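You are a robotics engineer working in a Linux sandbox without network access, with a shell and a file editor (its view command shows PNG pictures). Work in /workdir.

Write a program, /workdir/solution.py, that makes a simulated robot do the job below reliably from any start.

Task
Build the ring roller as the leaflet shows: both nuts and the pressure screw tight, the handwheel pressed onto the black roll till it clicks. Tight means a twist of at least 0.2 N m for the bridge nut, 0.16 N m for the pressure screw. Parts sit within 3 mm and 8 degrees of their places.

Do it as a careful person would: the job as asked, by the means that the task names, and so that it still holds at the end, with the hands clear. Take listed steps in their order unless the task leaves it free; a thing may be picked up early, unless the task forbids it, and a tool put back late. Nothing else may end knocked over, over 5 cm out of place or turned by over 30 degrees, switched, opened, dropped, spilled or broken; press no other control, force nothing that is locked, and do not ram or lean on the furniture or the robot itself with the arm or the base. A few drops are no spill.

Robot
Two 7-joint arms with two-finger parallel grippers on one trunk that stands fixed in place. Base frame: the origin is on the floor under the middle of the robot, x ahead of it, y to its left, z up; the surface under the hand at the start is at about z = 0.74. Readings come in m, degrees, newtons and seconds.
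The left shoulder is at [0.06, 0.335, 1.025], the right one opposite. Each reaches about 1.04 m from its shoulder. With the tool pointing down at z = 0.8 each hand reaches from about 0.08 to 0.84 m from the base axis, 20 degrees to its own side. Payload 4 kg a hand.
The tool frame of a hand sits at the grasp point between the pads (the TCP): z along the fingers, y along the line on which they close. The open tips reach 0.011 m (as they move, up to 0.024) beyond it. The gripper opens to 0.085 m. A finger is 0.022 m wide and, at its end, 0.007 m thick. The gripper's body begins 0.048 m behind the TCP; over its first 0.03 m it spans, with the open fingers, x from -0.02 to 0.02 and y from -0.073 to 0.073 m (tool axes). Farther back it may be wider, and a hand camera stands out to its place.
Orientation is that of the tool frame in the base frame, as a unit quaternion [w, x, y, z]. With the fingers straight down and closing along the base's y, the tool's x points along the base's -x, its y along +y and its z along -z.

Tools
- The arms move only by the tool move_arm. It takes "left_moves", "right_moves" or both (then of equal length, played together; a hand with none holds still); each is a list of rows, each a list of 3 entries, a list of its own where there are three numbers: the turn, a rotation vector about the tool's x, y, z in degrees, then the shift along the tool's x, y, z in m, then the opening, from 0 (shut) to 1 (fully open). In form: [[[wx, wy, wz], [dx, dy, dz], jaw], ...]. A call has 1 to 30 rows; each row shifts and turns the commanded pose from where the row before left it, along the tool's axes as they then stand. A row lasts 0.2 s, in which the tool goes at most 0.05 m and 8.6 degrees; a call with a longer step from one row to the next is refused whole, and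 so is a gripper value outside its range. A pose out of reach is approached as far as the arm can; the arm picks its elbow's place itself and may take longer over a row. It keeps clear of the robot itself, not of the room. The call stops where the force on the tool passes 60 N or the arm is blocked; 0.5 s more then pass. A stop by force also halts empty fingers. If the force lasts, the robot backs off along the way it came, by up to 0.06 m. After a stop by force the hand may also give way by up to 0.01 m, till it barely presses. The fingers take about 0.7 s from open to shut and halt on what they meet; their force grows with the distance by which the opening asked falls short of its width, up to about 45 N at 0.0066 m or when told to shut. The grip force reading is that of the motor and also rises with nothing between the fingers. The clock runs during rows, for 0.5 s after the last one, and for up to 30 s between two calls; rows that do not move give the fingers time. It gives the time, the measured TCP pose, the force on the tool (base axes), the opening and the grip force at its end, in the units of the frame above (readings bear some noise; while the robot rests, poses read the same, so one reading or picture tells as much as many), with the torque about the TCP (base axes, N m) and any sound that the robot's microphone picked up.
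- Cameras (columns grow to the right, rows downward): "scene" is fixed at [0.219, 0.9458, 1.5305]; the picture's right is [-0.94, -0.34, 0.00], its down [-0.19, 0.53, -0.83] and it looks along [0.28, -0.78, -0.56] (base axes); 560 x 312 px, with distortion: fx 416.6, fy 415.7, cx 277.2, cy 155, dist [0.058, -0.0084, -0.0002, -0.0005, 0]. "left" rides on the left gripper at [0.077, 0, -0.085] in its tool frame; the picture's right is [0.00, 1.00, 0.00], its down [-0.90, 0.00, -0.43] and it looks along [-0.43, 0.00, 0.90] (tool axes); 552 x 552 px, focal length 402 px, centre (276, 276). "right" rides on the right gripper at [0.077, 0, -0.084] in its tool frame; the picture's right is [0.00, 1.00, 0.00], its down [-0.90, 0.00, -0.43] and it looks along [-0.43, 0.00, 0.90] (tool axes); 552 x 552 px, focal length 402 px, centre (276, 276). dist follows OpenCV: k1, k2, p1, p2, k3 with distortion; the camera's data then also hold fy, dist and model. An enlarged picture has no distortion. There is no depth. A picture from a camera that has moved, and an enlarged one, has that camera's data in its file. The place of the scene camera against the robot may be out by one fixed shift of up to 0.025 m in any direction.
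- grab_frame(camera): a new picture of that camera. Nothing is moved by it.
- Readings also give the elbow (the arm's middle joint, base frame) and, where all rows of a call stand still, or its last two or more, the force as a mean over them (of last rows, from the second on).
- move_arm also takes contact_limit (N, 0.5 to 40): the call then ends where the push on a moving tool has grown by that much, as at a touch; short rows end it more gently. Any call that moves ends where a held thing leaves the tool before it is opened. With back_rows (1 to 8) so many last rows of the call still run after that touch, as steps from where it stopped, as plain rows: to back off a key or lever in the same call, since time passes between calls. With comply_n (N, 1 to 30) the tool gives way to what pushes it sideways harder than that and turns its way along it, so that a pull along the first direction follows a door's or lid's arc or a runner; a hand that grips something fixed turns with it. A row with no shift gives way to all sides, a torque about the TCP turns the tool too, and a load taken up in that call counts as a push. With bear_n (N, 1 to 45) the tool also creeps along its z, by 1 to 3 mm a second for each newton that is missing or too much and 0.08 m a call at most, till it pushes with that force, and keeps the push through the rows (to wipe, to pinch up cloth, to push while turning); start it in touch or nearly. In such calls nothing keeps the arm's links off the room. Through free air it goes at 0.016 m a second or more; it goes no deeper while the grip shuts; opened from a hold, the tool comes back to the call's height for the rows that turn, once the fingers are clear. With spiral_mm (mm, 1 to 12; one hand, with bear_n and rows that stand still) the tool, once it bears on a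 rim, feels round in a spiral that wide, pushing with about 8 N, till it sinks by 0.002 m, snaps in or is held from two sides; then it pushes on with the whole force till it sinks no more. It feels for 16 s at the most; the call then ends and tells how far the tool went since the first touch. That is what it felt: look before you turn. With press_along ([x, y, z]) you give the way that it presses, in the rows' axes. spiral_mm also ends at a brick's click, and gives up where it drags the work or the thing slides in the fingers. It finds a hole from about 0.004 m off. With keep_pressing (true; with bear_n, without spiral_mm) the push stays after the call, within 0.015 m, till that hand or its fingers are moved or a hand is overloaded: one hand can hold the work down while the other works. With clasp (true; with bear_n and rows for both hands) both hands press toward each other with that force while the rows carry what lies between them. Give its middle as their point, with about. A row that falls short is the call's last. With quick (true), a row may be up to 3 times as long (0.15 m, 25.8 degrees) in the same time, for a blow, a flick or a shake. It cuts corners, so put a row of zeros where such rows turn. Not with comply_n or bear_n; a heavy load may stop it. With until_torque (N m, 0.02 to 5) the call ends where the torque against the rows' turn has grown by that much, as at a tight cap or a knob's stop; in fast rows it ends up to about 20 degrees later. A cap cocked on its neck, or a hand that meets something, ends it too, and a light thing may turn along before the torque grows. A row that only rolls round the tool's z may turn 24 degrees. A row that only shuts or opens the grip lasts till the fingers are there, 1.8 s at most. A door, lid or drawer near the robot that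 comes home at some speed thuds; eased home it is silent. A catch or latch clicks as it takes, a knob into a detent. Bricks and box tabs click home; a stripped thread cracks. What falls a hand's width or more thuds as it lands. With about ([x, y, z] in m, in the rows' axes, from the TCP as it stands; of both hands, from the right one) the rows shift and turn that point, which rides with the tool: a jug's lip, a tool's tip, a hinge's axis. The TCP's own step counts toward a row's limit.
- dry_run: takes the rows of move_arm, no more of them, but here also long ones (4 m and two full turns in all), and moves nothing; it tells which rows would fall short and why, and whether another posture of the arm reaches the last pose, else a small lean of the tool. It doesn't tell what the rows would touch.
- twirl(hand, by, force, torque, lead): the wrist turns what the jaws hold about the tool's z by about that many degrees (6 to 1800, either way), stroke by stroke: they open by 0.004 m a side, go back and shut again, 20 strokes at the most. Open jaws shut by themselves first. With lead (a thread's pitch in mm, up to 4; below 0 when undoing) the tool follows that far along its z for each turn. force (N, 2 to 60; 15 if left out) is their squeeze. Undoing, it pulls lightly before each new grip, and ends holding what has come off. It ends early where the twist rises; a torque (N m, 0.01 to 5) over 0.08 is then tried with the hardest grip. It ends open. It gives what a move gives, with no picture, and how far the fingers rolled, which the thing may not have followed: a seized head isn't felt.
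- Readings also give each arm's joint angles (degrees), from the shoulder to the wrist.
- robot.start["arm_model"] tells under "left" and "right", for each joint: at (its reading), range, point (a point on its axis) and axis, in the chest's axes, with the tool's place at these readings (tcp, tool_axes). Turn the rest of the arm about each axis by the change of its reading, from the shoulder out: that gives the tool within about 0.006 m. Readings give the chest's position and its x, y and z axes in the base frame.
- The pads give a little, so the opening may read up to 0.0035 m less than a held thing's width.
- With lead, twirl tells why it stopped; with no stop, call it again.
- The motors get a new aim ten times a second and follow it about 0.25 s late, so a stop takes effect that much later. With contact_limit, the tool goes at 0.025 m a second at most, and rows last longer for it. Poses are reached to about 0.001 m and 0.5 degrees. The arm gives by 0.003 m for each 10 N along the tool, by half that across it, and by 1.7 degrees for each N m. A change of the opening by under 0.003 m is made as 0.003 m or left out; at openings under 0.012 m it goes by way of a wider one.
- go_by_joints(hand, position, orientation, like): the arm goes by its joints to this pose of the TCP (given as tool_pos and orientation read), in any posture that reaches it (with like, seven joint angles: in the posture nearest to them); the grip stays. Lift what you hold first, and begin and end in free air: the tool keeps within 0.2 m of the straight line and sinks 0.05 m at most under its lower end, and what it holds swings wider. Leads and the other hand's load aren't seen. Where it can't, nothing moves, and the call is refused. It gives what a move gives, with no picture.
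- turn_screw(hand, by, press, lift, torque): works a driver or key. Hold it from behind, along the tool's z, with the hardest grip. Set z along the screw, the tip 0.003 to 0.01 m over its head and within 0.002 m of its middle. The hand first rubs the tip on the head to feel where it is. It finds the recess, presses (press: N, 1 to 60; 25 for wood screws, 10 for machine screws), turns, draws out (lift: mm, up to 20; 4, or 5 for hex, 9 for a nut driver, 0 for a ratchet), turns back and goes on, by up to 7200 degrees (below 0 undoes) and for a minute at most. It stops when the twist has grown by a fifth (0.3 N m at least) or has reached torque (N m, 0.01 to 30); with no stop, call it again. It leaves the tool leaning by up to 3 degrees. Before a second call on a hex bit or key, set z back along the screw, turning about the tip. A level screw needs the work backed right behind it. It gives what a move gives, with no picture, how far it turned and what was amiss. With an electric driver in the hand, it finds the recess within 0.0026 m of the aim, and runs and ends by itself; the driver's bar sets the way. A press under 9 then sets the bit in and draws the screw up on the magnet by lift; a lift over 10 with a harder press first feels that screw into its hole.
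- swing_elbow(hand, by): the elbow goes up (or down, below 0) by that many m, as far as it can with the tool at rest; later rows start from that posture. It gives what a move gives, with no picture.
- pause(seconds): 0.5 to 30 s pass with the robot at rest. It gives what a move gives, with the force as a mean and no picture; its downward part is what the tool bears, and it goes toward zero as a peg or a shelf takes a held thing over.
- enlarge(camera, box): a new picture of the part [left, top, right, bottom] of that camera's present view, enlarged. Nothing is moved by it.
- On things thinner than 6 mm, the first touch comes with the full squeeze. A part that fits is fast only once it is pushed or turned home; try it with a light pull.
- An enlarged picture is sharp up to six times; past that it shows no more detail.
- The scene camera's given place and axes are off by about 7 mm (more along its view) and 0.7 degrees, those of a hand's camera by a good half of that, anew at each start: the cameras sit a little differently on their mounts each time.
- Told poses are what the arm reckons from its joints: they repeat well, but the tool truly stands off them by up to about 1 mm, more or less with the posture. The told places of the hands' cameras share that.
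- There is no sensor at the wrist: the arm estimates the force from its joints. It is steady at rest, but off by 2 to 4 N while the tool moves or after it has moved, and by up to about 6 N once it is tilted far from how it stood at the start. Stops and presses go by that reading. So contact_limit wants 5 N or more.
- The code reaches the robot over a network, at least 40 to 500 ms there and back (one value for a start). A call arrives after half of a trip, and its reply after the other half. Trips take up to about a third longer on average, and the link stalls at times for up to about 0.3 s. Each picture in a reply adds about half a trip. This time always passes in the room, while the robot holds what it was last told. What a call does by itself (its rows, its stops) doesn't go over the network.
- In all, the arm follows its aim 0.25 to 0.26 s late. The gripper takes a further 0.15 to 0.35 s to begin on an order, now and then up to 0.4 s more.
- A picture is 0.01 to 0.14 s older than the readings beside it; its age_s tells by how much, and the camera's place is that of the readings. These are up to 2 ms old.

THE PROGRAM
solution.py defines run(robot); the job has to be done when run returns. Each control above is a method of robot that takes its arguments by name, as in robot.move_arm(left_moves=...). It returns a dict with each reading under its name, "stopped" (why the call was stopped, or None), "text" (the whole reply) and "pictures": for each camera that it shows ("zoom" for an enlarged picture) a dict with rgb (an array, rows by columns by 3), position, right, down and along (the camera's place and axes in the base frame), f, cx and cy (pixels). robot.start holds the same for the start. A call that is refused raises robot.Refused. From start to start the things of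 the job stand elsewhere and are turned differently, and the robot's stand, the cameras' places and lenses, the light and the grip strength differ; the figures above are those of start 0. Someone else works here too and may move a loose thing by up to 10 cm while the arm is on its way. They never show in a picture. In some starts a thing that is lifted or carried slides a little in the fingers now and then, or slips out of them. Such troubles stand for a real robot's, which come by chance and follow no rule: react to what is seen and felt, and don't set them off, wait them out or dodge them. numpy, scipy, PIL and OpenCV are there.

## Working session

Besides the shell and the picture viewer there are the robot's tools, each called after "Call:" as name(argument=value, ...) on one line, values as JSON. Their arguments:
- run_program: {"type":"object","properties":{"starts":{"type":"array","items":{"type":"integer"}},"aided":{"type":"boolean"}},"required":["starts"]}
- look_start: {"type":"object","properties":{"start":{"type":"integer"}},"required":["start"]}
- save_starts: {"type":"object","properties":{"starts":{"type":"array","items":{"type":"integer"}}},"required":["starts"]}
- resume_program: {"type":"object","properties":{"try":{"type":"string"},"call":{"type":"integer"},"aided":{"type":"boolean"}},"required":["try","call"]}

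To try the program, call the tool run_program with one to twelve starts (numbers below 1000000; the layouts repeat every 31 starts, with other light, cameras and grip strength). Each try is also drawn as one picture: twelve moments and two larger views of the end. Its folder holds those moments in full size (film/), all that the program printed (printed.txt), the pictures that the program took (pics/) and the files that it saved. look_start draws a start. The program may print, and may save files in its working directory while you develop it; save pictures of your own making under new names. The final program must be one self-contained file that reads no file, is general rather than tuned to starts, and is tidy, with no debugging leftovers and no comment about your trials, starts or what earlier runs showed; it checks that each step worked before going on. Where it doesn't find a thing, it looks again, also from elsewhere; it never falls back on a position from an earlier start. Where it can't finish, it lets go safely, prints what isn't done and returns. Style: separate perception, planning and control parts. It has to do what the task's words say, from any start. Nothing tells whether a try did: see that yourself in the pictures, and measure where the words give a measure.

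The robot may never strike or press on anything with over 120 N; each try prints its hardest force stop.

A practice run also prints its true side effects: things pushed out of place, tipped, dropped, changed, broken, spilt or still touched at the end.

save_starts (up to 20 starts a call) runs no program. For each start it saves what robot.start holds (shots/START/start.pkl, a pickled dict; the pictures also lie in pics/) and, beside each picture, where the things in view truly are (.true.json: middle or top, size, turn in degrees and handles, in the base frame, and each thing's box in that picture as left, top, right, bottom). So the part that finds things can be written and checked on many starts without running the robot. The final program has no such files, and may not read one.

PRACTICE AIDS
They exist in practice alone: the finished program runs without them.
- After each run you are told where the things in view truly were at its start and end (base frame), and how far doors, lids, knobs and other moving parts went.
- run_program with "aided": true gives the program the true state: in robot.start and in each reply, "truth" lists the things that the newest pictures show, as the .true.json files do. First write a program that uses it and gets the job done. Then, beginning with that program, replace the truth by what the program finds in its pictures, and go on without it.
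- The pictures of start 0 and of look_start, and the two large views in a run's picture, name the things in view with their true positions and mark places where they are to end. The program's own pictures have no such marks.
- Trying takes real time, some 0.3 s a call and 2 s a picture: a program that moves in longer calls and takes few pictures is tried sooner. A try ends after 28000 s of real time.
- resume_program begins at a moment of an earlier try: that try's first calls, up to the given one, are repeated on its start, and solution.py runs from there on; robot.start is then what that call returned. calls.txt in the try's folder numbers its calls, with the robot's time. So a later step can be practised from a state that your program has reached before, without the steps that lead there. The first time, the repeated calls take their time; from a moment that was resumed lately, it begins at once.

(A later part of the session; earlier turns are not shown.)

```bash
cd /workdir && cat dev/src/20_see.py dev/src/25_find.py
```

```text
# ======================================================================================
# Perception
# ======================================================================================

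WIDE_SEARCH = np.array([12, 9, 6, 4, 3, 2, 1.4, 1, 0.7, 0.5]) * MM
NEAR_SEARCH = np.array([3, 2.2, 1.6, 1.2, 0.9, 0.7, 0.5, 0.4]) * MM
CERTAIN, SURE, FAIR, LIKELY = 0.72, 0.6, 0.45, 0.35
GREY_SHARE = 0.78  # of a steel part's silhouette; the rest of it mirrors the wood


class View:
    """A picture with its camera's pose (x right, y down, z along the view)."""

    def __init__(self, picture):
        self.rgb = np.ascontiguousarray(picture["rgb"])
        self.f, self.centre = picture["f"], np.array([picture["cx"], picture["cy"]]) - 0.5
        axes = np.array([picture["right"], picture["down"], picture["along"]], float).T
        self.told = pose_of(Rotation.from_matrix(axes).as_matrix(), picture["position"])
        self.camera = self.told
        self.size = np.array(self.rgb.shape[1::-1])
        self.blockers = []
        self.tint = np.zeros(2)
        self._slopes = {}

    @property
    def eye(self):
        return self.camera[:3, 3]

    def pixels(self, local):
        return self.f * local[..., :2] / np.maximum(local[..., 2:], 1e-3) + self.centre

    def project(self, points):
        return self.pixels(apply(inverse(self.camera), points))

    def shows(self, pixels, margin=3):
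        return ((pixels > margin) & (pixels < self.size - 1 - margin)).all(-1)

    def ray(self, pixels):
        flat = (np.asarray(pixels, float) - self.centre) / self.f
        return np.concatenate([flat, np.ones_like(flat[..., :1])], -1) @ self.camera[:3, :3].T

    def at_height(self, pixels, z):
        ray = self.ray(pixels)
        return self.eye + ray * (z - self.eye[2]) / np.minimum(ray[..., 2:], -1e-3)

    def scale(self, point):
        """Pixels to the metre at a point."""
        return self.f / max(apply(inverse(self.camera), point)[2], 0.02)

    def slopes(self, blur):
        """The picture's colour gradients in x and y, in units of a just clear edge."""
        if blur not in self._slopes:
            tones = np.log(cv2.GaussianBlur(self.rgb.astype(np.float32), (0, 0), blur) + 12)
            tones += 1.0 * (tones - tones.mean(2, keepdims=True))
            slopes = [cv2.Sobel(tones, cv2.CV_32F, dx, 1 - dx, scale=blur / 8) for dx in (1, 0)]
            grain = float(np.median(np.linalg.norm(slopes[0][::3, ::3], axis=2)))
            self._slopes[blur] = [slope / (0.02 + 2 * grain) for slope in slopes]
        return self._slopes[blur]

    def silhouette(self, solid, pose, step=1, corner=(0, 0), size=None):
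        """The solid's mask, in the picture shrunk by step, or in a window of that."""
        mask = np.zeros(tuple(self.size // step if size is None else size)[::-1], np.uint8)
        local = apply(inverse(self.camera) @ pose, np.vstack(solid.pieces))
        if local[:, 2].max() > 0.01:
            corners = np.clip((self.pixels(local) + 0.5) / step - 0.5 - corner, -3e4, 3e4)
            for piece in np.split((corners * 8).astype(np.int32), solid.cuts):
                cv2.fillConvexPoly(mask, cv2.convexHull(piece), 1, shift=3)
        return mask > 0

    def covered(self, bodies=(), margin=3):
        """The mask of what the blockers and further bodies cover."""
        mask = np.zeros(self.size[::-1], bool)
        for solid, pose in list(self.blockers) + list(bodies):
            mask |= self.silhouette(solid, pose)
        return cv2.dilate(mask.astype(np.uint8), np.ones((2 * margin + 1,) * 2)) > 0

    def ground(self, origin):
        """For each pixel, the x and y that it shows at the level of the origin, in its axes."""
        pixels = np.dstack(np.meshgrid(*(np.arange(count) for count in self.size)))
        return apply(inverse(origin), self.at_height(pixels, origin[2, 3]))[..., :2]

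    def edges(self, shape, pose, others=()):
        """The shape's edge points that this view shows, their pixels and their normals."""
        points, along = shape.outline(apply(inverse(pose), self.eye))
        world = apply(pose, points)
        pixels = self.project(world)
        run = self.project(apply(pose, points + 1e-4 * along)) - pixels
        keep = self.shows(pixels) & (np.linalg.norm(run, axis=1) > 2e-5 * self.scale(pose[:3, 3]))
        for solid, place in list(self.blockers) + list(others):
            back = inverse(place)
            seen, eye = apply(back, world[keep]), apply(back, self.eye)
            if len(seen) and near_sight(solid, seen, eye):
                keep[keep] = ~solid.hides(seen, eye)
        return points[keep], pixels[keep], unit(run[keep]) @ np.array([[0, 1.0], [-1, 0]])

    def match(self, pixels, normals, reach):
        """For each edge point, the offset along its normal to the likeliest edge in the
        picture, and how clear that edge is (0 to 1)."""
        if not len(pixels):
            return np.zeros(0), np.zeros(0)
        blur = 1.0 if reach < 7 else 2.0 if reach < 20 else 4.0
        step = 0.6 * blur
        offsets = step * np.arange(-int(reach / step) - 1, int(reach / step) + 2)
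        spots = (pixels[:, None] + offsets[None, :, None] * normals[:, None]).astype(np.float32)
        gx, gy = (cv2.remap(s, spots, None, cv2.INTER_LINEAR) for s in self.slopes(blur))
        nx, ny = normals[:, 0, None, None], normals[:, 1, None, None]
        across = np.linalg.norm(gx * nx + gy * ny, axis=2)
        aslant = np.linalg.norm(gy * nx - gx * ny, axis=2)
        before, middle, after = across[:, :-2], across[:, 1:-1], across[:, 2:]
        power = np.maximum(middle - 1.5 * aslant[:, 1:-1], 0) ** 2
        clear = power / (power + 1) * ((middle >= before) & (middle > after))
        fine = offsets[1:-1] + step * np.clip(
            0.5 * (before - after) / np.minimum(before - 2 * middle + after, -1e-6), -0.5, 0.5)
        best = np.argmax(clear * (1 + 0.1 * np.log1p(power)) * np.exp(-(fine / reach) ** 2), 1)
        rows = np.arange(len(pixels))
        return fine[rows, best], clear[rows, best]


def near_sight(solid, points, eye):
    """Whether the solid's bounding ball comes near the sight lines to the points."""
    lines = points - eye
    share = np.clip(lines @ (solid.middle - eye) / np.sum(lines ** 2, 1), 0, 1)
    return np.linalg.norm(eye + share[:, None] * lines - solid.middle, axis=1).min() < solid.radius


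def fit_pose(shape, pose, views, reaches, others=(), give=(20, 0.02), prior=None):
    """Moves the shape till its edges lie on those in the views.

    reaches are the search widths of the rounds. give is how far, in degrees and metres (one
    figure each, or one for each base axis), the pose is expected to be from the prior.
    Gives the pose and the share of its edges that were found.
    """
    prior = pose if prior is None else prior
    stiffness = 1 / np.r_[np.radians(give[0]) * np.ones(3), give[1] * np.ones(3)] ** 2
    for reach in reaches:
        pivot = apply(pose, shape.middle)
        rows, misses, weights, widths = [], [], [], []
        for view in views:
            points, pixels, normals = view.edges(shape, pose, others)
            scale = view.scale(pivot)
            width = max(reach * scale, 1.8)
            offsets, clear = view.match(pixels, normals, width)
            world = apply(pose, points)
            local = apply(inverse(view.camera), world)
            slope = np.c_[normals, -np.sum(normals * local[:, :2], 1) / local[:, 2]]
            slope = (slope * view.f / local[:, 2:]) @ view.camera[:3, :3].T / scale
            rows.append(np.c_[np.cross(world - pivot, slope), slope])
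            misses.append(offsets / scale)
            weights.append(clear)
            widths.append(np.full(len(clear), width / scale))
        rows, misses, weights, widths = (np.concatenate(a) for a in (rows, misses, weights, widths))
        off = np.r_[vector_of(pose @ inverse(prior)), pivot - apply(prior, shape.middle)]
        step = np.zeros(6)
        for spread in (0.7, 0.45, 0.3):
            trust = weights / (1 + ((misses - rows @ step) / (spread * widths)) ** 2) ** 2
            trust = trust / (1.5 * widths) ** 2
            step = np.linalg.solve((rows.T * trust) @ rows + np.diag(stiffness),
                                   (rows.T * trust) @ misses - stiffness * off)
        pose = shift(*(pivot + step[3:])) @ pose_of(rotation_of(step[:3]), (0, 0, 0)) \
            @ shift(*-pivot) @ pose
    return pose, edge_score(shape, pose, views, others)


def edge_score(shape, pose, views, others=(), reach=0.5 * MM):
    """The share of the shape's edges that lie on edges in the views."""
    scores = []
    for view in views:
        _, pixels, normals = view.edges(shape, pose, others)
        width = max(reach * view.scale(apply(pose, shape.middle)), 1.5)
        offsets, clear = view.match(pixels, normals, width)
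        scores.append(clear * np.exp(-(offsets / width) ** 2))
    scores = np.concatenate(scores)
    return float(scores.sum() / max(len(scores), 25))



def tones(view):
    """For each pixel how much redder than green and greener than blue it is, and how light."""
    logs = np.log(cv2.GaussianBlur(view.rgb.astype(np.float32), (0, 0), 1.0) + 8)
    return (logs[..., 0] - logs[..., 1] - view.tint[0], logs[..., 1] - logs[..., 2] - view.tint[1],
            logs.mean(2))


def colour_mask(view, colour):
    red, yellow, light = tones(view)
    if colour == "green":
        return (red < -0.25) & (yellow > 0.2 - 0.2 * (red + 0.6) * (red < -0.6))
    if colour == "yellow":
        return (yellow > 0.5) & (red > -0.1) & (red < 0.9 * yellow)
    if colour == "red":
        return (red > 0.36) & (yellow < 0.12 + 0.3 * red)
    return (red + yellow < 0.18 + 0.1 * (light < 4.2)) & (red > -0.2)


def board_tint(view, origin):
    """The camera's colour cast, from the bare wood before the frame."""
    spots = np.array(list(itertools.product(np.arange(-0.2, 0.2, 0.005),
                                            np.arange(-0.18, 0.12, 0.005), [0])))
    pixels = view.project(apply(origin, spots))
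    columns, rows = pixels[view.shows(pixels)].astype(int).T
    red, yellow, light = (tone[rows, columns] for tone in tones(view))
    wood = (red > 0) & (red < 0.3) & (yellow > 0.15) & (yellow < 0.45) & (light > 4.5)
    if wood.sum() < 100:
        return view.tint
    return view.tint + np.median([red[wood], yellow[wood]], axis=1) - (0.14, 0.27)


def blobs(view, mask, level, least_area):
    """The patches of a mask as (middle pixel, radius in pixels), the largest first."""
    joined = cv2.morphologyEx(mask.astype(np.uint8), cv2.MORPH_OPEN, np.ones((2, 2)))
    joined = cv2.morphologyEx(joined, cv2.MORPH_CLOSE, np.ones((5, 5)))
    _, _, stats, _ = cv2.connectedComponentsWithStats(joined)
    found = []
    for left, top, width, height, area in sorted(stats[1:].tolist(), key=lambda row: -row[4]):
        middle = np.array([left + width / 2, top + height / 2])
        if area > max(least_area * view.scale(view.at_height(middle, level)) ** 2, 30):
            found.append((middle, np.hypot(width, height) / 2))
    return found


def match_outlines(view, likeness, solid, poses, roam):
    """Slides the solid from each pose, level and by up to roam pixels, to where its silhouette
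    best covers what looks like it (likeness, 0 to 1). Gives (contrast, pose), best first."""
    middle = apply(poses[0], solid.middle)
    step = max(1, int(solid.radius * view.scale(middle) / 22))
    size = view.size // step
    small = np.nan_to_num(likeness[:size[1] * step, :size[0] * step], nan=0.3)
    small = cv2.resize(small.astype(np.float32), size, interpolation=cv2.INTER_AREA)
    half, roam = int(1.3 * solid.radius * view.scale(middle) / step) + 5, int(roam / step) + 2
    results = []
    for pose in poses:
        middle = apply(pose, solid.middle)
        pixel = view.project(middle)
        corner = np.round(pixel / step).astype(int) - half
        inside = view.silhouette(solid, pose, step, corner, (2 * half, 2 * half))
        ring = (cv2.dilate(inside.astype(np.uint8), np.ones((7, 7))) > 0) & ~inside
        kernel = (inside / max(inside.sum(), 1) - ring / max(ring.sum(), 1)).astype(np.float32)
        area = cv2.warpAffine(small, np.c_[np.eye(2), roam - corner], (2 * (half + roam),) * 2,
                              borderValue=0.3)
        _, contrast, _, best = cv2.minMaxLoc(cv2.matchTemplate(area, kernel, cv2.TM_CCORR))
        there = view.at_height(pixel + (np.array(best) - roam) * step, middle[2])
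        results.append((contrast, moved(pose, there - middle)))
    return sorted(results, key=lambda result: -result[0])


def find_frame(view, level):
    """The frame's rough pose in a view, its y away from the robot, and how well it matches."""
    green = colour_mask(view, "green")
    likeness = np.where(view.covered(), 0.3, green)
    best = 0.0, None
    for middle, radius in blobs(view, green, level, (50 * MM) ** 2)[:4]:
        pose = shift(*view.at_height(middle, level + 0.03)[:2], level)
        for yaws, roam in ((range(0, 180, 12), 0.06), (range(-12, 13, 3), 0.02), ((-2, 0, 2), 0.01)):
            contrast, pose = match_outlines(view, likeness, FRAME.shape,
                                            [pose @ turn(Z, yaw) for yaw in yaws],
                                            roam * view.scale(pose[:3, 3]))[0]
        if contrast > best[0]:
            best = contrast, pose @ turn(Z, 180 * (pose[:2, 1] @ pose[:2, 3] < 0))
    return best


def sight_frame(view, bench):
    """The frame's pose as a camera shows it that may sit askew, and the share of its edges."""
    contrast, rough = find_frame(view, bench.origin[2, 3])
    others = [(part.kind.shape, part.pose) for part in bench.parts]
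    return max((fit_pose(FRAME.shape, guess, [view], WIDE_SEARCH, others, give=(3, 0.012))
                for guess in [bench.origin] + [rough] * (contrast > LIKELY)), key=lambda fit: fit[1])


def calibrate(sightings, pose, leeway):
    """Finds how a hand's camera sits on its mount, and the frame's pose.

    sightings are (view, frame as seen), with the hand turned differently for each. The frame
    is taken to stand level on the board, and within about the leeway of the pose.
    """
    outlines = [view.edges(FRAME.shape, seen) for view, seen in sightings]
    looseness = np.r_[[0.01] * 3, [0.007] * 3, 0.003, 0.003, 3 * leeway, leeway, leeway, 0.6 * MM,
                      np.tile([0.003] * 3 + [0.0012] * 3, len(sightings))]

    def misses(values):
        mount, motion, *slacks = (small_motion(six) for six in values.reshape(-1, 6))
        found = [values / looseness]
        for slack, (view, _), (points, pixels, normals) in zip(slacks, sightings, outlines):
            local = apply(inverse(view.told @ mount @ slack) @ pose @ motion, points)
            found.append(np.sum((view.pixels(local) - pixels) * normals, 1) / view.scale(pose[:3, 3]) / MM)
        return np.concatenate(found)

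    values = least_squares(misses, np.zeros(len(looseness)), x_scale=MM, max_nfev=12).x
    found = pose @ small_motion(values[6:12])
    return small_motion(values[:6]), righted(found, found[:3, 2], found[:3, 3])


def find_leaflet(view, bench):
    """The pose of the leaflet behind the frame, by its white margin against the table, and
    the share of its edges that were found."""
    frame = [(FRAME.shape, bench.origin)]
    red = np.where(view.covered(frame), np.nan, np.clip(tones(view)[0], 0.04, 0.16))
    rim = np.array([(x, 0, 0) for x in np.linspace(-0.2, 0.2, 30)]
                   + [(x, 0, z) for x in (-0.2, 0.2) for z in np.linspace(0, 0.12, 10)])
    outward = np.array([-Z] * 30 + [-X] * 10 + [X] * 10)
    rim = rim + 0.0125 * outward * (1, 0, 0)
    inner, outer = (apply(turn(X, -30), rim + by * outward) for by in (-0.007, 0.009))
    shifts = box(np.arange(-0.12, 0.12, 0.005), np.arange(0.12, 0.32, 0.005), [TABLE_LEVEL])
    best = -np.inf, None
    for yaw in range(-20, 21, 2):
        tone = []
        for points in (inner, outer):
            pixels = view.project(apply(bench.origin, apply(turn(Z, yaw), points) + shifts[:, None]))
            columns, rows = np.clip(pixels, 0, view.size - 1).astype(int).transpose(2, 0, 1)
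            tone.append(np.where(view.shows(pixels), red[rows, columns], np.nan))
        contrast = np.nansum(tone[1] - tone[0], 1)
        if contrast.max() > best[0]:
            best = contrast.max(), bench.origin @ shift(*shifts[contrast.argmax()]) @ turn(Z, yaw)
    return fit_pose(CARD, best[1], [view], WIDE_SEARCH[2:-2], frame,
                    give=((0.1, 0.1, 3), (0.01, 0.01, 0.2 * MM)))


def lowest(shape, pose):
    return float(apply(pose, shape.corners)[:, 2].min())


def rested(shape, rotation, spot):
    """The pose of a shape so turned whose middle lies over a spot on a surface."""
    pose = moved(rotation, spot - apply(rotation, shape.middle))
    return moved(pose, Z * (spot[2] - lowest(shape, pose)))


def attitudes(kind, any_way):
    """The rotations in which a part is looked for: its rests, or all round."""
    rests = kind.rests
    if any_way:
        rests = [turn(Y, tilt) @ turn(Z, spin) for tilt in range(20, 180, 23)
                 for spin in range(0, 1 if kind.turned else 180, 30)]
    for rest in rests:
        upright = abs(rest[2, 2]) > 0.999
        span = 360 if not upright else 1 if kind.turned else 180
        for yaw in range(0, span, 20 if any_way else 12):
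            yield turn(Z, yaw) @ rest


def mean_of(likeness, mask):
    """The mean likeness of those pixels of a mask of which it is known."""
    known = likeness[mask & ~np.isnan(likeness)]
    return float(known.sum() / max(len(known), 0.2 * mask.sum(), 1))


def shade_merit(view, kind, pose):
    """How well the shade of a grey part's body, against that of its shaft, suits its kind."""
    free, light, body = ~view.covered(), view.rgb.mean(2) + 8, view.silhouette(kind.body, pose)
    areas = light[view.silhouette(kind.shape, pose) & free & ~body], light[body & free]
    if min(map(len, areas)) < 30:
        return 0.75
    shaft, body = (np.percentile(area, 75) for area in areas)
    return 1.0 if (shaft > 1.45 * body) == kind.black else 0.4


def judge(view, likeness, kind, pose, others, reaches):
    """Fits a part from a first guess. Gives a merit from 0 to 1, and the pose."""
    pose, score = fit_pose(kind.shape, pose, [view], reaches, others, give=(25, 0.012))
    inside = view.silhouette(kind.shape, pose)
    width = 2 * int(2 * MM * view.scale(pose[:3, 3])) + 3
    ring = (cv2.dilate(inside.astype(np.uint8), np.ones((width, width))) > 0) & ~inside
    coloured = max(mean_of(likeness, inside) - 0.6 * mean_of(likeness, ring), 0)
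    if kind.colour == "grey":
        coloured = min(coloured / GREY_SHARE, 1) * shade_merit(view, kind, pose)
    in_picture = view.shows(view.project(apply(pose, kind.shape.corners))).mean()
    return score * coloured * min(in_picture / 0.7, 1), pose


def settled(view, bench, kind, pose, others):
    """The pose fitted anew as the nearest of the part's rests, unless the view belies that."""
    up = max((variant[:3, :3] @ rest[2, :3] for rest in kind.rests
              for variant in alike(kind, pose, 180)), key=lambda up: up[2])
    if angle_between(up, Z) > 10:
        return pose
    level, score = fit_pose(kind.shape, righted(pose, up, apply(pose, kind.shape.middle)), [view],
                            NEAR_SEARCH[-5:], others, give=((0.1, 0.1, 5), 5 * MM))
    if score < edge_score(kind.shape, pose, [view], others) - 0.05:
        return pose
    middle = apply(level, kind.shape.middle)
    gap = lowest(kind.shape, level) - bench.floor(middle)[2]
    if abs(gap) > 3.5 * MM:
        return level
    return moved(level, view.at_height(view.project(middle), middle[2] - gap) - middle)


def likeness_to(view, colour, bench, without=()):
    """How much each pixel looks like a part of that colour that is not yet known, or like one
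    of those left out. It is not a number where the fingers or glare leave that open."""
    known = view.covered(bench.coloured([colour], without), 1)
    for part in without:
        known &= ~view.silhouette(part.kind.shape, part.pose)
    mask, (red, _, light) = colour_mask(view, colour), tones(view)
    glare = ~mask & (light > 5.2) & (red < 0.07)
    return np.where(view.covered() | glare, np.nan, np.where(known, 0.3 * mask, mask))


def footings(view, bench, point):
    """The spots on which a thing may rest that is seen towards a point near the floor."""
    spots = [bench.floor(point)]
    for height in np.arange(20, 121, 25) * MM:
        spot = view.at_height(view.project(point), bench.origin[2, 3] + height + 0.012) - 0.012 * Z
        if (np.abs(apply(inverse(bench.origin), spot)[:2]) < (0.09, 0.055)).all():
            spots.append(spot)
    return spots


def recognise(view, bench, kinds, spots, radius, without=()):
    """The part that best explains a patch of colour over one of the spots: (merit, kind, pose)."""
    likeness, others = likeness_to(view, kinds[0].colour, bench, without), bench.bodies(without)
    best = 0.0, None, None
    for any_way, spot in itertools.product((False, True), spots):
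        guesses, roam = [], (0.6 * radius + 0.008) * view.scale(spot)
        for kind in kinds:
            poses = [rested(kind.shape, rotation, spot) for rotation in attitudes(kind, any_way)]
            matches = match_outlines(view, likeness, kind.shape, poses, roam)
            guesses += [(contrast, kind, pose) for contrast, pose in matches[:16]]
        guesses.sort(key=lambda guess: -guess[0])
        fits = [judge(view, likeness, kind, pose, others, NEAR_SEARCH[:4]) + (kind,)
                for contrast, kind, pose in guesses[:20] if contrast > max(0.25, guesses[0][0] - 0.2)]
        for _, pose, kind in sorted(fits, key=lambda fit: -fit[0])[:3]:
            merit, pose = judge(view, likeness, kind, pose, others, NEAR_SEARCH[2:])
            if merit > best[0] + 0.02 * any_way:
                best = merit, kind, settled(view, bench, kind, pose, others)
        if best[0] > CERTAIN:
            break
    return best


def in_free_view(view, points, room=0.025):
    """Which points the view shows with some room to its border and the fingers."""
    free = np.pad(~view.covered(), 1).astype(np.uint8)
    room_px = cv2.distanceTransform(free, cv2.DIST_L2, 3)[1:-1, 1:-1]
    pixels = view.project(points)
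    columns, rows = np.clip(pixels, 0, view.size - 1).astype(int).T
    ranges = np.linalg.norm(points - view.eye, axis=1)
    return view.shows(pixels) & (room_px[rows, columns] > room * view.f / ranges) & (ranges < 0.65)


def strange_patches(view, bench, colours=COLOURS):
    """The patches on the bench that no known thing explains: (colour, point, radius)."""
    ground, level = view.ground(bench.origin), bench.origin[2, 3] + 0.012
    free = ((ground > WORK_SPAN[0] + 0.008) & (ground < WORK_SPAN[1])).all(2)
    margin = int(2 * MM * view.scale(view.at_height(view.size / 2, level))) + 1
    patches = []
    for colour in colours:
        known = bench.coloured(COLOURS if colour == "grey" else [colour]) + [(LEAFLET, bench.leaflet)]
        mask = colour_mask(view, colour) & free & ~view.covered(known, margin)
        for middle, radius in blobs(view, mask, level, (20 * MM if colour == "grey" else 11 * MM) ** 2):
            point = view.at_height(middle, level)
            patches.append((colour, point, radius / view.scale(point)))
    return patches


def is_gone(view, bench, part):
    """Whether the view shows a part's place, with no such part in it."""
    if not in_free_view(view, apply(part.pose, part.kind.shape.middle[None]))[0]:
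        return False
    inside = view.silhouette(part.kind.shape, part.pose)
    shown = inside & ~view.covered(bench.bodies([part]), 0)
    likeness = np.nan_to_num(likeness_to(view, part.kind.colour, bench, [part]), nan=0.5)
    return shown.sum() > 0.6 * inside.sum() and likeness[shown].mean() < 0.3


def surroundings(part, margin):
    """Points round a part, for a picture that shows it with a margin."""
    corners = apply(part.pose, part.kind.shape.corners)
    return corners + margin * unit(corners - corners.mean(0))


def nearest_alike(kind, pose, like):
    """Of the poses in which a part is just as in this one, the one nearest to another."""
    return min(alike(kind, pose, 1), key=lambda variant: angle_apart(variant, like))


def locate(view, bench, part):
    """Where a loose part is now, at or near its known pose: (merit, pose)."""
    likeness, others = likeness_to(view, part.kind.colour, bench, [part]), bench.bodies([part])
    merit, pose = judge(view, likeness, part.kind, part.pose, others, NEAR_SEARCH)
    if merit < CERTAIN and not part.caught:
        spot = np.r_[apply(part.pose, part.kind.shape.middle)[:2], lowest(part.kind.shape, part.pose)]
        other_merit, _, other = recognise(view, bench, [part.kind], [spot], 0.02, [part])
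        if other_merit > merit + 0.03:
            return other_merit, nearest_alike(part.kind, other, part.pose)
    return merit, settled(view, bench, part.kind, pose, others)


def locate_in_hand(view, part, tool):
    """The pose of a held part, which may have slid or swung between the pads: (score, pose)."""
    shape, pads = part.kind.shape, tool @ shift(z=0.015)
    pose, score = fit_pose(shape, part.pose, [view], NEAR_SEARCH[1:], give=(2, 1.2 * MM))
    slides = [pads @ at(x, 0, z) @ turn(Y, angle) @ inverse(pads) @ part.pose
              for x in range(-9, 10, 3) for z in range(-6, 13, 3) for angle in range(-24, 25, 6)]
    slides.sort(key=lambda slide: -edge_score(shape, slide, [view], reach=1.5 * MM))
    slid, slid_score = max((fit_pose(shape, slide, [view], NEAR_SEARCH[1:], give=(2, 1.2 * MM))
                            for slide in slides[:6]), key=lambda fit: fit[1])
    return (slid_score, slid) if slid_score > score + 0.04 else (score, pose)


def locate_host(view, bench, seat):
    """The pose of the thing that a seat belongs to, as a close view shows it; the pose that is
    known already if the view shows too little of it."""
    others = [(part.kind.shape, part.pose) for part in bench.parts if part.kind is not seat.host]
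    pose, score = max((fit_pose(seat.host.shape, bench.host(seat), [view], reaches, others,
                                give=(0.5, reaches[1]))
                       for reaches in (NEAR_SEARCH, np.r_[WIDE_SEARCH[2:4], NEAR_SEARCH])),
                      key=lambda fit: fit[1])
    return pose if score > LIKELY else bench.host(seat)


def locate_seated(view, bench, part, seat, seated):
    """How far short of its seat a part stands: (merit, distance)."""
    shape, others, way = part.kind.shape, bench.bodies([part]), bench.origin[:3, :3] @ seat.way
    pose, score = max((fit_pose(shape, moved(seated, -short * way), [view], NEAR_SEARCH[-4:], others,
                                give=(0.7, 0.4 * MM)) for short in np.arange(0, seat.depth + 0.004, 1.5 * MM)),
                      key=lambda fit: fit[1] - 0.05 * (distance(fit[0], seated) > 2 * MM))
    mask, (_, pixels, _) = view.silhouette(shape, pose), view.edges(shape, pose, others)
    shown = np.zeros(mask.shape, np.uint8)
    shown[tuple(pixels.astype(int).T[::-1])] = 1
    width = 2 * int(1.5 * MM * view.scale(pose[:3, 3])) + 1
    mask &= cv2.dilate(shown, np.ones((width, width))) > 0
    coloured = mean_of(likeness_to(view, part.kind.colour, bench, [Part(part.kind, pose), part]), mask)
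    return score * min(coloured / 0.55, 1), float((seated - pose)[:3, 3] @ way)
```

```bash
cd /workdir && cat dev/src/30_plan.py
```

```text
# ======================================================================================
# Planning
# ======================================================================================

UPPER_ARM, FOREARM, HAND_LENGTH = 0.4208, 0.3143, 0.3095
LONGEST_SPAN, GAIN_BY_LEANING = 0.729, 0.024
JOINT_LIMITS = np.radians([(-160, 160), (-120, 120), (-155, 155), (10, 141), (-155, 155),
                           (-114, 114), (-152, 152)])
TIGHT, ROOMY, WIDE = 1.5 * MM, 4.5 * MM, 12 * MM
FINGER_GAPS = np.array([8, 5.5, 3.5]) * MM
LOOK_BACK, CRUISE = 70 * MM, 45 * MM
REGRIP_COST = 12.0
HARDEST_PRESS, WRIST_TORQUE, HAND_MOMENT = 40, 8.0, 2.2
DOWN = turn(X, 180)


def wrists(tools):
    return tools[..., :3, 3] - HAND_LENGTH * tools[..., :3, 2]


class Arm:
    """An arm's kinematics. dislikes are tool poses that have gone badly, and cost more."""

    def __init__(self, model, chest):
        self.at = np.radians(model["at"])
        self.points = apply(chest, model["point"])
        self.axes = unit(model["axis"]) @ chest[:3, :3].T
        self.tool = chest @ pose_of(np.transpose(model["tool_axes"]), model["tcp"])
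        self.shoulder = np.r_[self.points[0, :2], self.points[1, 2]]
        self.senses = np.round(self.chain(np.zeros(7))[2].sum(1))
        self.dislikes = []

    def chain(self, joints):
        """The tool's pose, and a point on each joint and its axis."""
        link, points, axes = np.eye(4), [], []
        for point, axis, angle in zip(self.points, self.axes, joints - self.at):
            points.append(link[:3, :3] @ point + link[:3, 3])
            axes.append(link[:3, :3] @ axis)
            rotation = cv2.Rodrigues(axis * angle)[0]
            link = link @ pose_of(rotation, point - rotation @ point)
        return link @ self.tool, np.array(points), np.array(axes)

    def skeleton(self, joints):
        """Points along the upper arm, the forearm and the hand."""
        tool, points, _ = self.chain(joints)
        bends = [points[1], points[3], points[5], tool[:3, 3]]
        return np.vstack([np.linspace(a, b, 6)[1:] for a, b in zip(bends, bends[1:])])

    def track(self, joints, tools):
        """The joint angles along a path of the tool, as far as the arm can follow it."""
        low, high = np.minimum(JOINT_LIMITS[:, 0], joints), np.maximum(JOINT_LIMITS[:, 1], joints)
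        track = []
        for goal in tools:
            for _ in range(3):
                tool, points, axes = self.chain(joints)
                miss = np.r_[vector_of(goal @ inverse(tool)), goal[:3, 3] - tool[:3, 3]]
                rates = np.r_[axes.T, np.cross(axes, tool[:3, 3] - points).T]
                joints = joints + rates.T @ np.linalg.solve(rates @ rates.T + 1e-5 * np.eye(6), miss)
            if np.abs(miss).max() > 0.004 or (joints < low - 0.03).any() or (joints > high + 0.03).any():
                break
            track.append(joints)
        return track

    def posture(self, tools):
        """The joint angles for each tool pose, with the elbow straight up."""
        out = wrists(tools) - self.shoulder
        span = np.linalg.norm(out, axis=-1)
        heading = np.arctan2(out[..., 1], out[..., 0])
        elbow = np.arccos(np.clip((span ** 2 - UPPER_ARM ** 2 - FOREARM ** 2)
                                  / (2 * UPPER_ARM * FOREARM), -1, 1))
        pitch = np.arccos(out[..., 2] / span) - np.arctan2(FOREARM * np.sin(elbow),
                                                           UPPER_ARM + FOREARM * np.cos(elbow))
        side = np.stack([-np.sin(heading), np.cos(heading), 0 * heading], -1)
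        forearm = np.cross(side, Z) * np.sin(pitch + elbow)[..., None] + np.multiply.outer(
            np.cos(pitch + elbow), Z)
        wrist = np.stack([np.cross(side, forearm), side, forearm], -2) @ tools[..., :3, :3]
        return self.senses * np.stack([
            heading, pitch, 0 * pitch, elbow, np.arctan2(wrist[..., 1, 2], wrist[..., 0, 2]),
            np.arccos(np.clip(wrist[..., 2, 2], -1, 1)),
            np.arctan2(-wrist[..., 2, 1], wrist[..., 2, 0])], -1)

    def strain(self, tools):
        """A cost for each tool pose: infinite where the arm can't take it."""
        _, _, _, elbow, roll, bend, twist = np.moveaxis(np.abs(np.degrees(self.posture(tools))), -1, 0)
        out = wrists(tools) - self.shoulder
        lack = np.linalg.norm(out, axis=-1) - LONGEST_SPAN
        cost = np.maximum([lack / (1.5 * MM), (41 - elbow) / 7, (elbow - 122) / 5, (roll - 60) / 20,
                           (bend - 95) / 5, (40 - bend) / 5, (twist - 90) / 15], 0).sum(0)
        cost += np.maximum(-np.sign(self.shoulder[1]) * tools[..., 1, 3] - 0.12, 0) / 0.08
        to_other = np.linalg.norm(tools[..., :2, 3] - self.shoulder[:2] * (1, -1), axis=-1)
        cost += np.maximum(0.42 - to_other, 0) / 0.01
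        for other in self.dislikes:
            near = np.linalg.norm(tools[..., :3, 3] - other[:3, 3], axis=-1) < 0.05
            cost += near * (1.5 + 4 * (np.sum(tools[..., :3, :3] * other[:3, :3], (-1, -2)) > 2.75))
        fine = ((lack < GAIN_BY_LEANING) & (elbow < 137) & (roll < 105) & (bend > 18) & (bend < 108)
                & (twist < 140) & (np.linalg.norm(out[..., :2], axis=-1) > 0.26))
        return np.where(fine, cost, np.inf)

    def wrist_load(self, tools, push):
        """For each tool pose, the largest torque on a joint of the wrist while the tool pushes."""
        heading, pitch, _, elbow = (self.posture(tools) * self.senses).T[:4]
        slope = pitch + elbow
        forearm = np.c_[np.cos(heading) * np.sin(slope), np.sin(heading) * np.sin(slope), np.cos(slope)]
        axes = np.array([forearm, unit(np.cross(forearm, tools[:, :3, 2]))])
        moment = np.cross(tools[:, :3, 2], HAND_LENGTH * push + HAND_MOMENT * Z)
        return np.abs(np.sum(axes * moment, -1)).max(0)

    def within_reach(self, tool, pivot=(0, 0, 0)):
        """The tool pose, leaned about a point in its axes if the arm is too short for it."""
        point = apply(tool, pivot)
        back, up = self.shoulder - point, wrists(tool) - point
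        lengths = np.linalg.norm([back, up], axis=1)
        cosine = (np.sum(lengths ** 2) - LONGEST_SPAN ** 2) / (2 * lengths.prod())
        excess = angle_between(up, back) - np.degrees(np.arccos(np.clip(cosine, -1, 1)))
        return shift(*point) @ turn(np.cross(up, back), max(excess, 0)) @ shift(*-point) @ tool


@functools.cache
def skin(solid, spacing):
    """Points all over a solid's surface, its corners among them."""
    points = []
    for piece in solid.pieces:
        for triangle in piece[ConvexHull(piece).simplices]:
            count = int(2 * np.linalg.norm(triangle - np.roll(triangle, 1, 0), axis=1).max() / spacing) + 1
            shares = np.argwhere(np.add.outer(np.arange(count + 1), np.arange(count + 1)) <= count)
            points.append(triangle[0] + shares / count @ (triangle[1:] - triangle[0]))
    points = np.vstack(points)
    points = points[np.unique(np.round(points / spacing) + 0.0, axis=0, return_index=True)[1]]
    points = np.vstack(solid.pieces + [points])
    return points[solid.gap(points) > -MM].astype(np.float32)


def finger_skin(opening):
    millimetres = int(round(min(opening, FULL_OPENING) / MM))
    return np.vstack([skin(fingers(millimetres), 7 * MM), skin(PALM, 7 * MM)])


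@functools.lru_cache(maxsize=400)
def relief(solid, pose_bytes, margin):
    """The heights of a solid's top, grown by a margin, as (window of the map, heights)."""
    pose, patches = np.frombuffer(pose_bytes).reshape(4, 4), []
    for piece, faces in zip(solid.pieces, solid.faces):
        corners = apply(pose, piece)
        low, high = (np.clip(np.round((end - Terrain.CORNER) / MM), 0, Terrain.CELLS - 1).astype(int)
                     for end in (corners.min(0)[:2] - margin, corners.max(0)[:2] + margin))
        x, y = (Terrain.CORNER[k] + MM * np.arange(low[k], high[k] + 1) for k in (0, 1))
        top = np.full((len(x), len(y)), corners[:, 2].max() + margin)
        bottom = np.full_like(top, -1)
        for normal, offset in zip(faces[:, :3] @ pose[:3, :3].T, faces[:, 3]):
            room = np.subtract.outer(margin - offset + normal @ pose[:3, 3] - normal[0] * x, normal[1] * y)
            if normal[2] >= 0:
                top = np.minimum(top, room / max(normal[2], 1e-6))
            else:
                bottom = np.maximum(bottom, room / min(normal[2], -1e-6))
        patches.append((np.s_[low[0]:high[0] + 1, low[1]:high[1] + 1],
                        np.where(top >= bottom, top, -1).astype(np.float32)))
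    return patches


class Terrain:
    """The heights of all that is on the bench, to the millimetre, for keeping clear of it."""
    CORNER, CELLS = np.array([-0.85, -0.4]), np.array([1500, 1000])

    def __init__(self, bench, without=()):
        self.back = inverse(bench.origin)
        self.bodies = [(BOARD, bench.origin)] + bench.bodies(without)
        self._maps = {}

    def heights(self, margin):
        if margin not in self._maps:
            heights = np.full(self.CELLS, CRUISE if margin == WIDE else TABLE_LEVEL - MM + margin,
                              np.float32)
            for solid, pose in self.bodies:
                for window, top in relief(solid, (self.back @ pose).tobytes(), margin):
                    np.maximum(heights[window], top, out=heights[window])
            right, behind = ((WALLS - 0.03 - self.CORNER) / MM).astype(int)
            heights[right:], heights[:, behind:] = 9, 9
            self._maps[margin] = heights
        return self._maps[margin]

    def shortfall(self, poses, points, margin):
        """For each pose, how far it has to rise for the points that ride with it to keep the
        margin; below zero if they keep it already."""
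        poses = (self.back @ np.reshape(poses, (-1, 4, 4))).astype(np.float32)
        heights, rises = self.heights(margin), [np.zeros(0)]
        for start in range(0, len(poses), 500):
            batch = poses[start:start + 500]
            spots = batch[:, :3, :3] @ np.asarray(points, np.float32).T + batch[:, :3, 3:]
            i, j = (np.clip(((spots[:, k] - float(self.CORNER[k])) * 1000 + 0.5).astype(np.int32),
                            0, self.CELLS[k] - 1) for k in (0, 1))
            rises.append((heights[i, j] - spots[:, 2]).max(1))
        return np.concatenate(rises)

    def clear(self, poses, points, margin):
        return self.shortfall(poses, points, margin) < 0

    def fits_hand(self, tools, width, gap=FINGER_GAPS[-1], margin=TIGHT):
        """For each tool pose, whether the hand has room to shut on and let go of that width."""
        tools = np.reshape(tools, (-1, 4, 4))
        fits = np.ones(len(tools), bool)
        for points, room in ((finger_skin(width), margin), (skin(HAND_BODY, 16 * MM), 8 * MM),
                             (finger_skin(width + 2 * gap), margin)):
            fits[fits] = self.clear(tools[fits], points, room)
        return fits

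    def in_sight(self, tools, targets):
        """For each tool pose, whether nothing stands between its camera and its target."""
        eyes = (np.reshape(tools, (-1, 4, 4)) @ CAMERA_IN_TOOL)[:, :3, 3]
        spots = np.tile(np.eye(4), (12, len(eyes), 1, 1))
        spots[..., :3, 3] = targets + (np.linspace(0.015, 0.125, 12)[:, None, None]
                                       * unit(eyes - targets))
        return self.clear(spots, [0 * Z], TIGHT).reshape(12, -1).all(0)

    def opening_for(self, tool, width):
        """The widest of the usual openings round a part that the hand has room for."""
        gap = next((gap for gap in FINGER_GAPS if self.fits_hand(tool, width, gap, ROOMY / 2)[0]),
                   FINGER_GAPS[-1])
        return min(width + 2 * gap, FULL_OPENING)

    def off_walls(self, points, room):
        return (apply(self.back, points)[:, :2] < WALLS - room).all(1)

    def fits_arm(self, skeleton):
        return bool(self.off_walls(skeleton[:-4], 0.09).all()
                    and self.clear(np.eye(4), skeleton[:-4] - 0.09 * Z, WIDE)[0])


@dataclasses.dataclass
class Grasps:
    """Ways to hold a part: the tool's poses in its axes, the widths, and how poor each is."""
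    poses: np.ndarray
    widths: np.ndarray
    costs: np.ndarray


@functools.cache
def grasps_of(kind):
    """All grasps in which the pads cover enough of the part's gripping faces."""
    found = []
    for closing, width, patches in kind.grips:
        across = np.abs(np.cross(closing, Z))
        spots = MM * np.array([u * across + z * Z for (u0, u1), (z0, z1) in patches
                               for u in np.arange(u0, u1 + 0.1) for z in np.arange(z0, z1 + 0.1)])
        middle, inset = spots.mean(0), (2.5 if kind.turned else 1.0) * MM
        for angle, sign in itertools.product(range(0, 360, 10), (1, -1)):
            ahead = apply(turn(closing, angle), -Z)
            axes = np.array([np.cross(sign * closing, ahead), sign * closing, ahead])
            local = (spots - middle) @ axes.T
            for aside, past in MM * np.array(list(itertools.product((0, -6, 6), (0, 1.5, 3, 4.5, 6.5, 9)))):
                inward = np.minimum(past - local[:, 2], PAD_HALF_WIDTH - np.abs(local[:, 0] - aside))
                held = inward >= inset
                spread = np.sqrt(local[held].var(0).sum()) if held.any() else 0
                if spread > MM:
                    position = middle + aside * axes[0] + (past - tip_reach(width * MM)) * ahead
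                    cost = (8 * MM / spread + 8 * MM / inward[held].mean() + abs(aside) / (8 * MM)
                            + np.linalg.norm(local[held].mean(0)) / (6 * MM))
                    found.append((pose_of(axes.T, position), width * MM, cost))
    poses, widths, costs = (np.array(column) for column in zip(*found))
    return Grasps(poses, widths, costs - costs.min())


def alike(kind, pose, step=10):
    """The poses in which a part looks and fits just as in this one."""
    if kind.turned:
        up = pose[2, :3]
        pose = pose @ turn(Z, np.degrees(np.arctan2(up[1], up[0])) * (np.hypot(*up[:2]) > 0.01))
    poses = [pose @ turn(Z, spin) for spin in range(0, 360, step if kind.turned else 180)]
    return np.array(poses + [other @ turn(Y, 180) for other in poses if kind is IDLER])


@dataclasses.dataclass
class Goal:
    """A pose to take a part to: a seat, or a place to put it down and take a new grip."""
    pose: np.ndarray
    seat: Seat = None
    costs: np.ndarray = None
    tools: np.ndarray = None


def holds(kind, grasps, pose, arms, terrain=None, seat=None):
    """For each arm and grasp, the cost and the tool pose of holding a part in that pose.

    Without a terrain, the part is taken to lie on open, level ground.
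    """
    tools = alike(kind, pose, 10 if terrain else 30)[:, None] @ grasps.poses
    tilts = np.degrees(np.arccos(np.clip(-tools[..., 2, 2], -1, 1)))
    variant, grasp = np.nonzero(tilts < 63)
    tried, tilts = tools[variant, grasp], tilts[variant, grasp]
    shifts = [np.eye(4), shift(z=seat.depth + 0.03 if seat else 0.03)]
    strains = np.array([np.max([arm.strain(by @ tried) for by in shifts]
                               + [arm.strain(tried @ shift(z=-LOOK_BACK * (not seat)))], 0)
                        for arm in arms])
    strains += (tilts / 22) ** 2
    if seat and seat.pressed:
        push = HARDEST_PRESS * terrain.back[:3, :3].T @ seat.way
        strains += [4 * np.maximum(arm.wrist_load(tried, push) - WRIST_TORQUE, 0) for arm in arms]
    for width in np.unique(grasps.widths):
        rows = np.flatnonzero((grasps.widths[grasp] == width) & np.isfinite(strains).any(0))
        if terrain:
            fits = terrain.fits_hand(tried[rows], width)
            fits &= terrain.off_walls(wrists(tried[rows] @ shift(z=-LOOK_BACK)), 0.1)
            cramped = ~terrain.fits_hand(shift(z=ROOMY - TIGHT) @ tried[rows[fits]], width,
                                         FINGER_GAPS[1], ROOMY)
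            strains[:, rows[fits][cramped]] += 1.5
            if seat:
                way = terrain.back[:3, :3].T @ seat.way
                mouth = apply(pose, kind.shape.middle) + 0.012 * way * (1, 1, -1)
                hidden = ~terrain.in_sight(shift(*-seat.depth * way) @ tried[rows], mouth)
                strains[:, rows[hidden]] += 4
        else:
            corners = np.vstack([fingers(int(width / MM)).corners, HAND_BODY.corners + 6 * MM * Z])
            depth = (tried[rows, 2, :3] @ corners.T).min(1) + tried[rows, 2, 3]
            fits = depth > lowest(kind.shape, pose) + TIGHT - MM
        strains[:, rows[~fits]] = np.inf
    costs = np.full((len(arms),) + tools.shape[:2], np.inf)
    costs[:, variant, grasp] = strains
    return costs.min(1), tools[costs.argmin(1), np.arange(len(grasps.poses))]


def free_spots(kind, bench, terrain):
    """Some spots of the board, near the frame's front, with room for a part and the fingers."""
    room = kind.shape.radius + 0.025
    pad = np.vstack([circle(radius, 3 * MM, 40) for radius in np.arange(0, room, 0.008)])
    spots = np.array([bench.origin @ shift(x, y) for x in np.arange(-0.36, 0.37, 0.03)
                      for y in np.arange(BOARD_SPAN[0, 1] + room - 0.01, BOARD_SPAN[1, 1] - room, 0.02)])
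    before_frame, chosen = apply(bench.origin, (0, -0.13, 0)), []
    for spot in sorted(spots[terrain.clear(spots, pad, TIGHT)][:, :3, 3],
                       key=lambda spot: np.linalg.norm(spot - before_frame)):
        if len(chosen) < 5 and all(np.linalg.norm(spot - other) > 0.11 for other in chosen):
            chosen.append(spot)
    return chosen


def berths(kind, bench, terrain):
    """The free places where a part can be put down for a new grip."""
    if kind in (IDLER, DRIVE, WHEEL):
        cradles = ([at(370, -105, 29) @ TO_BACK] if kind is WHEEL
                   else [at(x, 58, 24) @ way for x in CRADLES for way in (TO_FRONT, TO_BACK)])
        return [Goal(bench.origin @ place) for place in cradles
                if terrain.clear(bench.origin @ place, [(0, 0, 0.005)], TIGHT)[0]]
    return [Goal(rested(kind.shape, pose_of(bench.origin[:3, :3]) @ turn(Z, yaw) @ rest, spot))
            for spot in free_spots(kind, bench, terrain) for rest in kind.berths
            for yaw in range(0, 360 if rest is not UPRIGHT else 1 if kind.turned else 180, 45)]


@dataclasses.dataclass
class Leg:
    """One carry of a part: which arm, where it grips and how wide, and where the part goes."""
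    cost: float
    arm: int
    tool: np.ndarray
    width: float
    goal: Goal
    end: np.ndarray


def first_leg(part, seat, bench, arms):
    """The first carry on the cheapest way of a part into a seat; None if there is no way."""
    kind, grasps, terrain = part.kind, grasps_of(part.kind), Terrain(bench, [part])
    goals = [Goal(bench.host(seat) @ seat.place, seat)]
    goals[0].costs, goals[0].tools = holds(kind, grasps, goals[0].pose, arms, terrain, seat)
    if part.caught:
        pick_costs, picks = 0, shift(*(part.pose - goals[0].pose)[:3, 3]) @ goals[0].tools
    else:
        pick_costs, picks = holds(kind, grasps, part.pose, arms, terrain)
    if (pick_costs + grasps.costs + goals[0].costs).min() > REGRIP_COST + 2 and not part.caught:
        for goal in berths(kind, bench, terrain):
            goal.costs = holds(kind, grasps, goal.pose, arms)[0]
            goals.append(goal)
    while True:
        costs = np.array([goal.costs for goal in goals])
        to_go = np.r_[0, np.full(len(goals) - 1, np.inf)]
        for _ in range(3):
            onward = (costs + to_go[:, None, None]).min(0) + grasps.costs
            to_go[1:] = (costs[1:] + onward).min((1, 2), initial=np.inf) + REGRIP_COST
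        totals = pick_costs + grasps.costs + costs + to_go[:, None, None]
        index, arm, grasp = np.unravel_index(totals.argmin(), totals.shape)
        goal = goals[index]
        if np.isinf(totals.min()):
            return None
        if goal.tools is not None:
            return Leg(totals.min(), arm, picks[arm, grasp], grasps.widths[grasp], goal,
                       goal.tools[arm, grasp])
        goal.costs, goal.tools = holds(kind, grasps, goal.pose, arms, terrain, goal.seat)


def place_to_let_go(part, tool, width, bench, arm):
    """A pose in which a part can be put down as the tool holds it: in a berth if it can be,
    else with the tool much as it is."""
    kind, terrain, grip = part.kind, Terrain(bench, [part]), inverse(tool) @ part.pose
    grasp, options = Grasps(inverse(grip)[None], np.array([width]), np.zeros(1)), []
    for goal in berths(kind, bench, terrain):
        costs, tools = holds(kind, grasp, goal.pose, [arm], terrain)
        options.append((costs.item() + 3 * (goal.pose[2, 2] < 0.9), tools[0, 0] @ grip))
    for spot, yaw in itertools.product(free_spots(kind, bench, terrain), range(0, 360, 45)):
        there = rested(kind.shape, turn(Z, yaw) @ pose_of(part.pose[:3, :3]), spot) @ inverse(grip)
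        rise = max(terrain.shortfall(there, whole_hand(width + 0.016), TIGHT)[0], 0)
        options.append((arm.strain(there) + 12 + rise / MM, moved(there, rise * Z) @ grip))
    return min(options, key=lambda option: option[0])[1]


def suits(part, grip, width, target, bench, arm, seat):
    """Whether a part can be brought to the target in its seat with the grip that it has."""
    tool = target @ inverse(grip)
    return bool(np.isfinite(arm.strain(np.array([tool, moved(tool, seat.depth * Z)]))).all()
                and Terrain(bench, [part]).fits_hand(tool, width, margin=0.5 * MM)[0])


def twirling_pose(part, arm, rise=0.0):
    """The tool pose with the head of a part on its thread between the pads, or so much over
    it: wound back for the first stroke, and leaned no more than the arm's length asks for."""
    _, width, [(_, (low, high))] = part.kind.grips[0]
    head = apply(part.pose, (0, 0, (low + high) / 2 * MM)) + rise * Z
    back = shift(z=((high - low) / 2 + 1) * MM - tip_reach(width * MM))
    heading = np.degrees(np.arctan2(*(head - arm.shoulder)[1::-1]))
    return arm.within_reach(shift(*head) @ turn(Z, heading + 60) @ DOWN @ back, -back[:3, 3])


def twirling_cost(part, arm):
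    tool = twirling_pose(part, arm)
    return min(arm.strain(tool), 10) + 2 * angle_between(tool[:3, 2], -Z)


def rows_between(start, end, step=0.04):
    """How many rows of a move it takes from one pose to another."""
    return max(distance(start, end) / step, angle_apart(start, end) / 8)


def straight(start, end, step=0.04):
    """The poses, a row apart, along the straight way from start to end."""
    count = int(rows_between(start, end, step)) + 1
    return [blend(start, end, (k + 1) / count) for k in range(count)]


def respaced(poses, rows):
    """The same way, from its first pose to its last, in even steps of at most so many rows."""
    marks = np.cumsum([0] + [rows_between(a, b) + 1e-9 for a, b in zip(poses, poses[1:])])
    places = np.interp(np.linspace(0, marks[-1], int(marks[-1] / rows) + 2), marks, range(len(poses)))
    firsts = np.minimum(places.astype(int), len(poses) - 2)
    return [blend(poses[k], poses[k + 1], place - k) for k, place in zip(firsts, places)]


def roof(heights):
    """The lowest line without a dip that lies on or over the heights and their neighbours."""
    heights = maximum_filter1d(heights, 3)
    spots = np.r_[np.c_[np.arange(len(heights)), heights], [(0, -1), (len(heights) - 1, -1)]]
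    ridge = np.sort(ConvexHull(spots).vertices)[:-2]
    return np.interp(np.arange(len(heights)), ridge, heights[ridge])


def arch(arm, poses, points, terrain):
    """The way raised till the points that ride with the tool keep clear; None if it can't be."""
    for _ in range(4):
        rises = terrain.shortfall(poses, points, WIDE)
        if rises.max() <= 0:
            return poses
        if rises.max() > 0.35:
            break
        lifts = roof(np.maximum(rises + 2 * MM, 0))
        poses = [arm.within_reach(moved(pose, lift * Z)) for pose, lift in zip(poses, lifts)]
    return None


def plan_path(arm, joints, start, end, points, terrain, other_arm):
    """A way for the tool, up, over and down, on which the points that ride with it and the
    arm keep clear of the bench and of the other arm's skeleton; None if there is none."""
    goal = arm.posture(end)
    swept = [arm.chain(joints + share * (goal - joints))[0] for share in np.linspace(0, 1, 13)]
    swept = respaced([start] + swept[1:-1] + [end], 0.4)
    bows = np.sin(np.linspace(0, np.pi, len(swept)))
    outward = unit((start[:3, 3] + end[:3, 3] - 2 * arm.shoulder) * (1, 1, 0))
    for bulge in (0, -0.06, 0.06, -0.13, 0.13, -0.2):
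        over = arch(arm, [arm.within_reach(moved(pose, bow * bulge * outward))
                          for pose, bow in zip(swept, bows)], points, terrain)
        if over is None:
            continue
        up, down = ([arm.within_reach(step) for step in
                     respaced([pose, pose_of(pose[:3, :3], top[:3, 3])], 0.9)[:-1]] + [top]
                    for pose, top in ((start, over[0]), (end, over[-1])))
        path = (up[1:] * (distance(start, over[0]) > MM) + respaced(over, 0.98)
                + down[::-1] * (distance(end, over[-1]) > MM))
        path = [step for a, b in zip([start] + path, path) for step in straight(a, b, 0.045)]
        track = arm.track(joints, path)
        if len(track) == len(path) and all(
                terrain.fits_arm(skeleton) and cdist(skeleton, other_arm).min() > 0.17
                for skeleton in map(arm.skeleton, track[2:])):
            return path
    return None


@functools.cache
def hand_attitudes():
    return np.array([turn(Z, heading) @ turn(Y, lean) @ turn(Z, roll - heading) @ DOWN
                     for lean in (0, 18, 36, 52) for heading in range(0, 360 if lean else 1, 30)
                     for roll in range(0, 360, 30)])


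def viewpoints(arm, tool, target, ranges, towards, terrain):
    """Tool poses from which the camera has a target in free view, and their costs.

    The camera is to look about in the direction towards, from the first of the ranges.
    """
    cameras = hand_attitudes() @ CAMERA_IN_TOOL
    sights = cameras[:, :3, :3] @ unit((0, -0.25, 1))
    askew = np.degrees(np.arccos(np.clip(sights @ unit(towards), -1, 1)))
    tools, costs = np.tile(hand_attitudes(), (len(ranges), 1, 1, 1)), []
    for k, reach in enumerate(ranges):
        tools[k, :, :3, 3] = target - reach * sights - cameras[:, :3, 3]
        costs.append(arm.strain(tools[k]) + (askew / 18) ** 2 + 1.5 * k)
    tools, costs = tools.reshape(-1, 4, 4), np.concatenate(costs)
    costs += np.arccos(np.clip((np.sum(tools[:, :3, :3] * tool[:3, :3], (1, 2)) - 1) / 2, -1, 1))
    costs += 3 * np.linalg.norm(tools[:, :3, 3] - tool[:3, 3], axis=1)
    usable = np.isfinite(costs)
    usable[usable] = terrain.clear(tools[usable] @ shift(z=0.02), whole_hand(FULL_OPENING), WIDE)
    return tools[usable], costs[usable]


def whole_hand(opening):
    return np.vstack([finger_skin(opening), skin(HAND_BODY, 16 * MM)])


def lane_of(arm, joints, goal):
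    """Points in the room that an arm sweeps on its way to a tool pose."""
    return np.vstack([arm.skeleton(step) for step in np.linspace(joints, arm.posture(goal), 6)])


def resting_places(arm, lane, bench):
    """Tool poses in which an arm is out of the other's lane and off the walls, best first."""
    places = []
    for heading in np.sign(arm.shoulder[1]) * np.arange(-30, 111, 10):
        pose = shift(*arm.shoulder[:2], bench.origin[2, 3] + 0.3) @ turn(Z, heading) @ shift(0.36) @ DOWN
        if (apply(inverse(bench.origin), pose[:3, 3])[:2] < WALLS - 0.19).all():
            skeleton = arm.skeleton(arm.posture(pose))
            room = min(cdist(skeleton, lane).min(), 0.4) + min(distance(pose, bench.origin), 0.7) / 4
            places.append((abs(heading) / 2000 - room, len(places), pose))
    return [pose for _, _, pose in sorted(places)]
```

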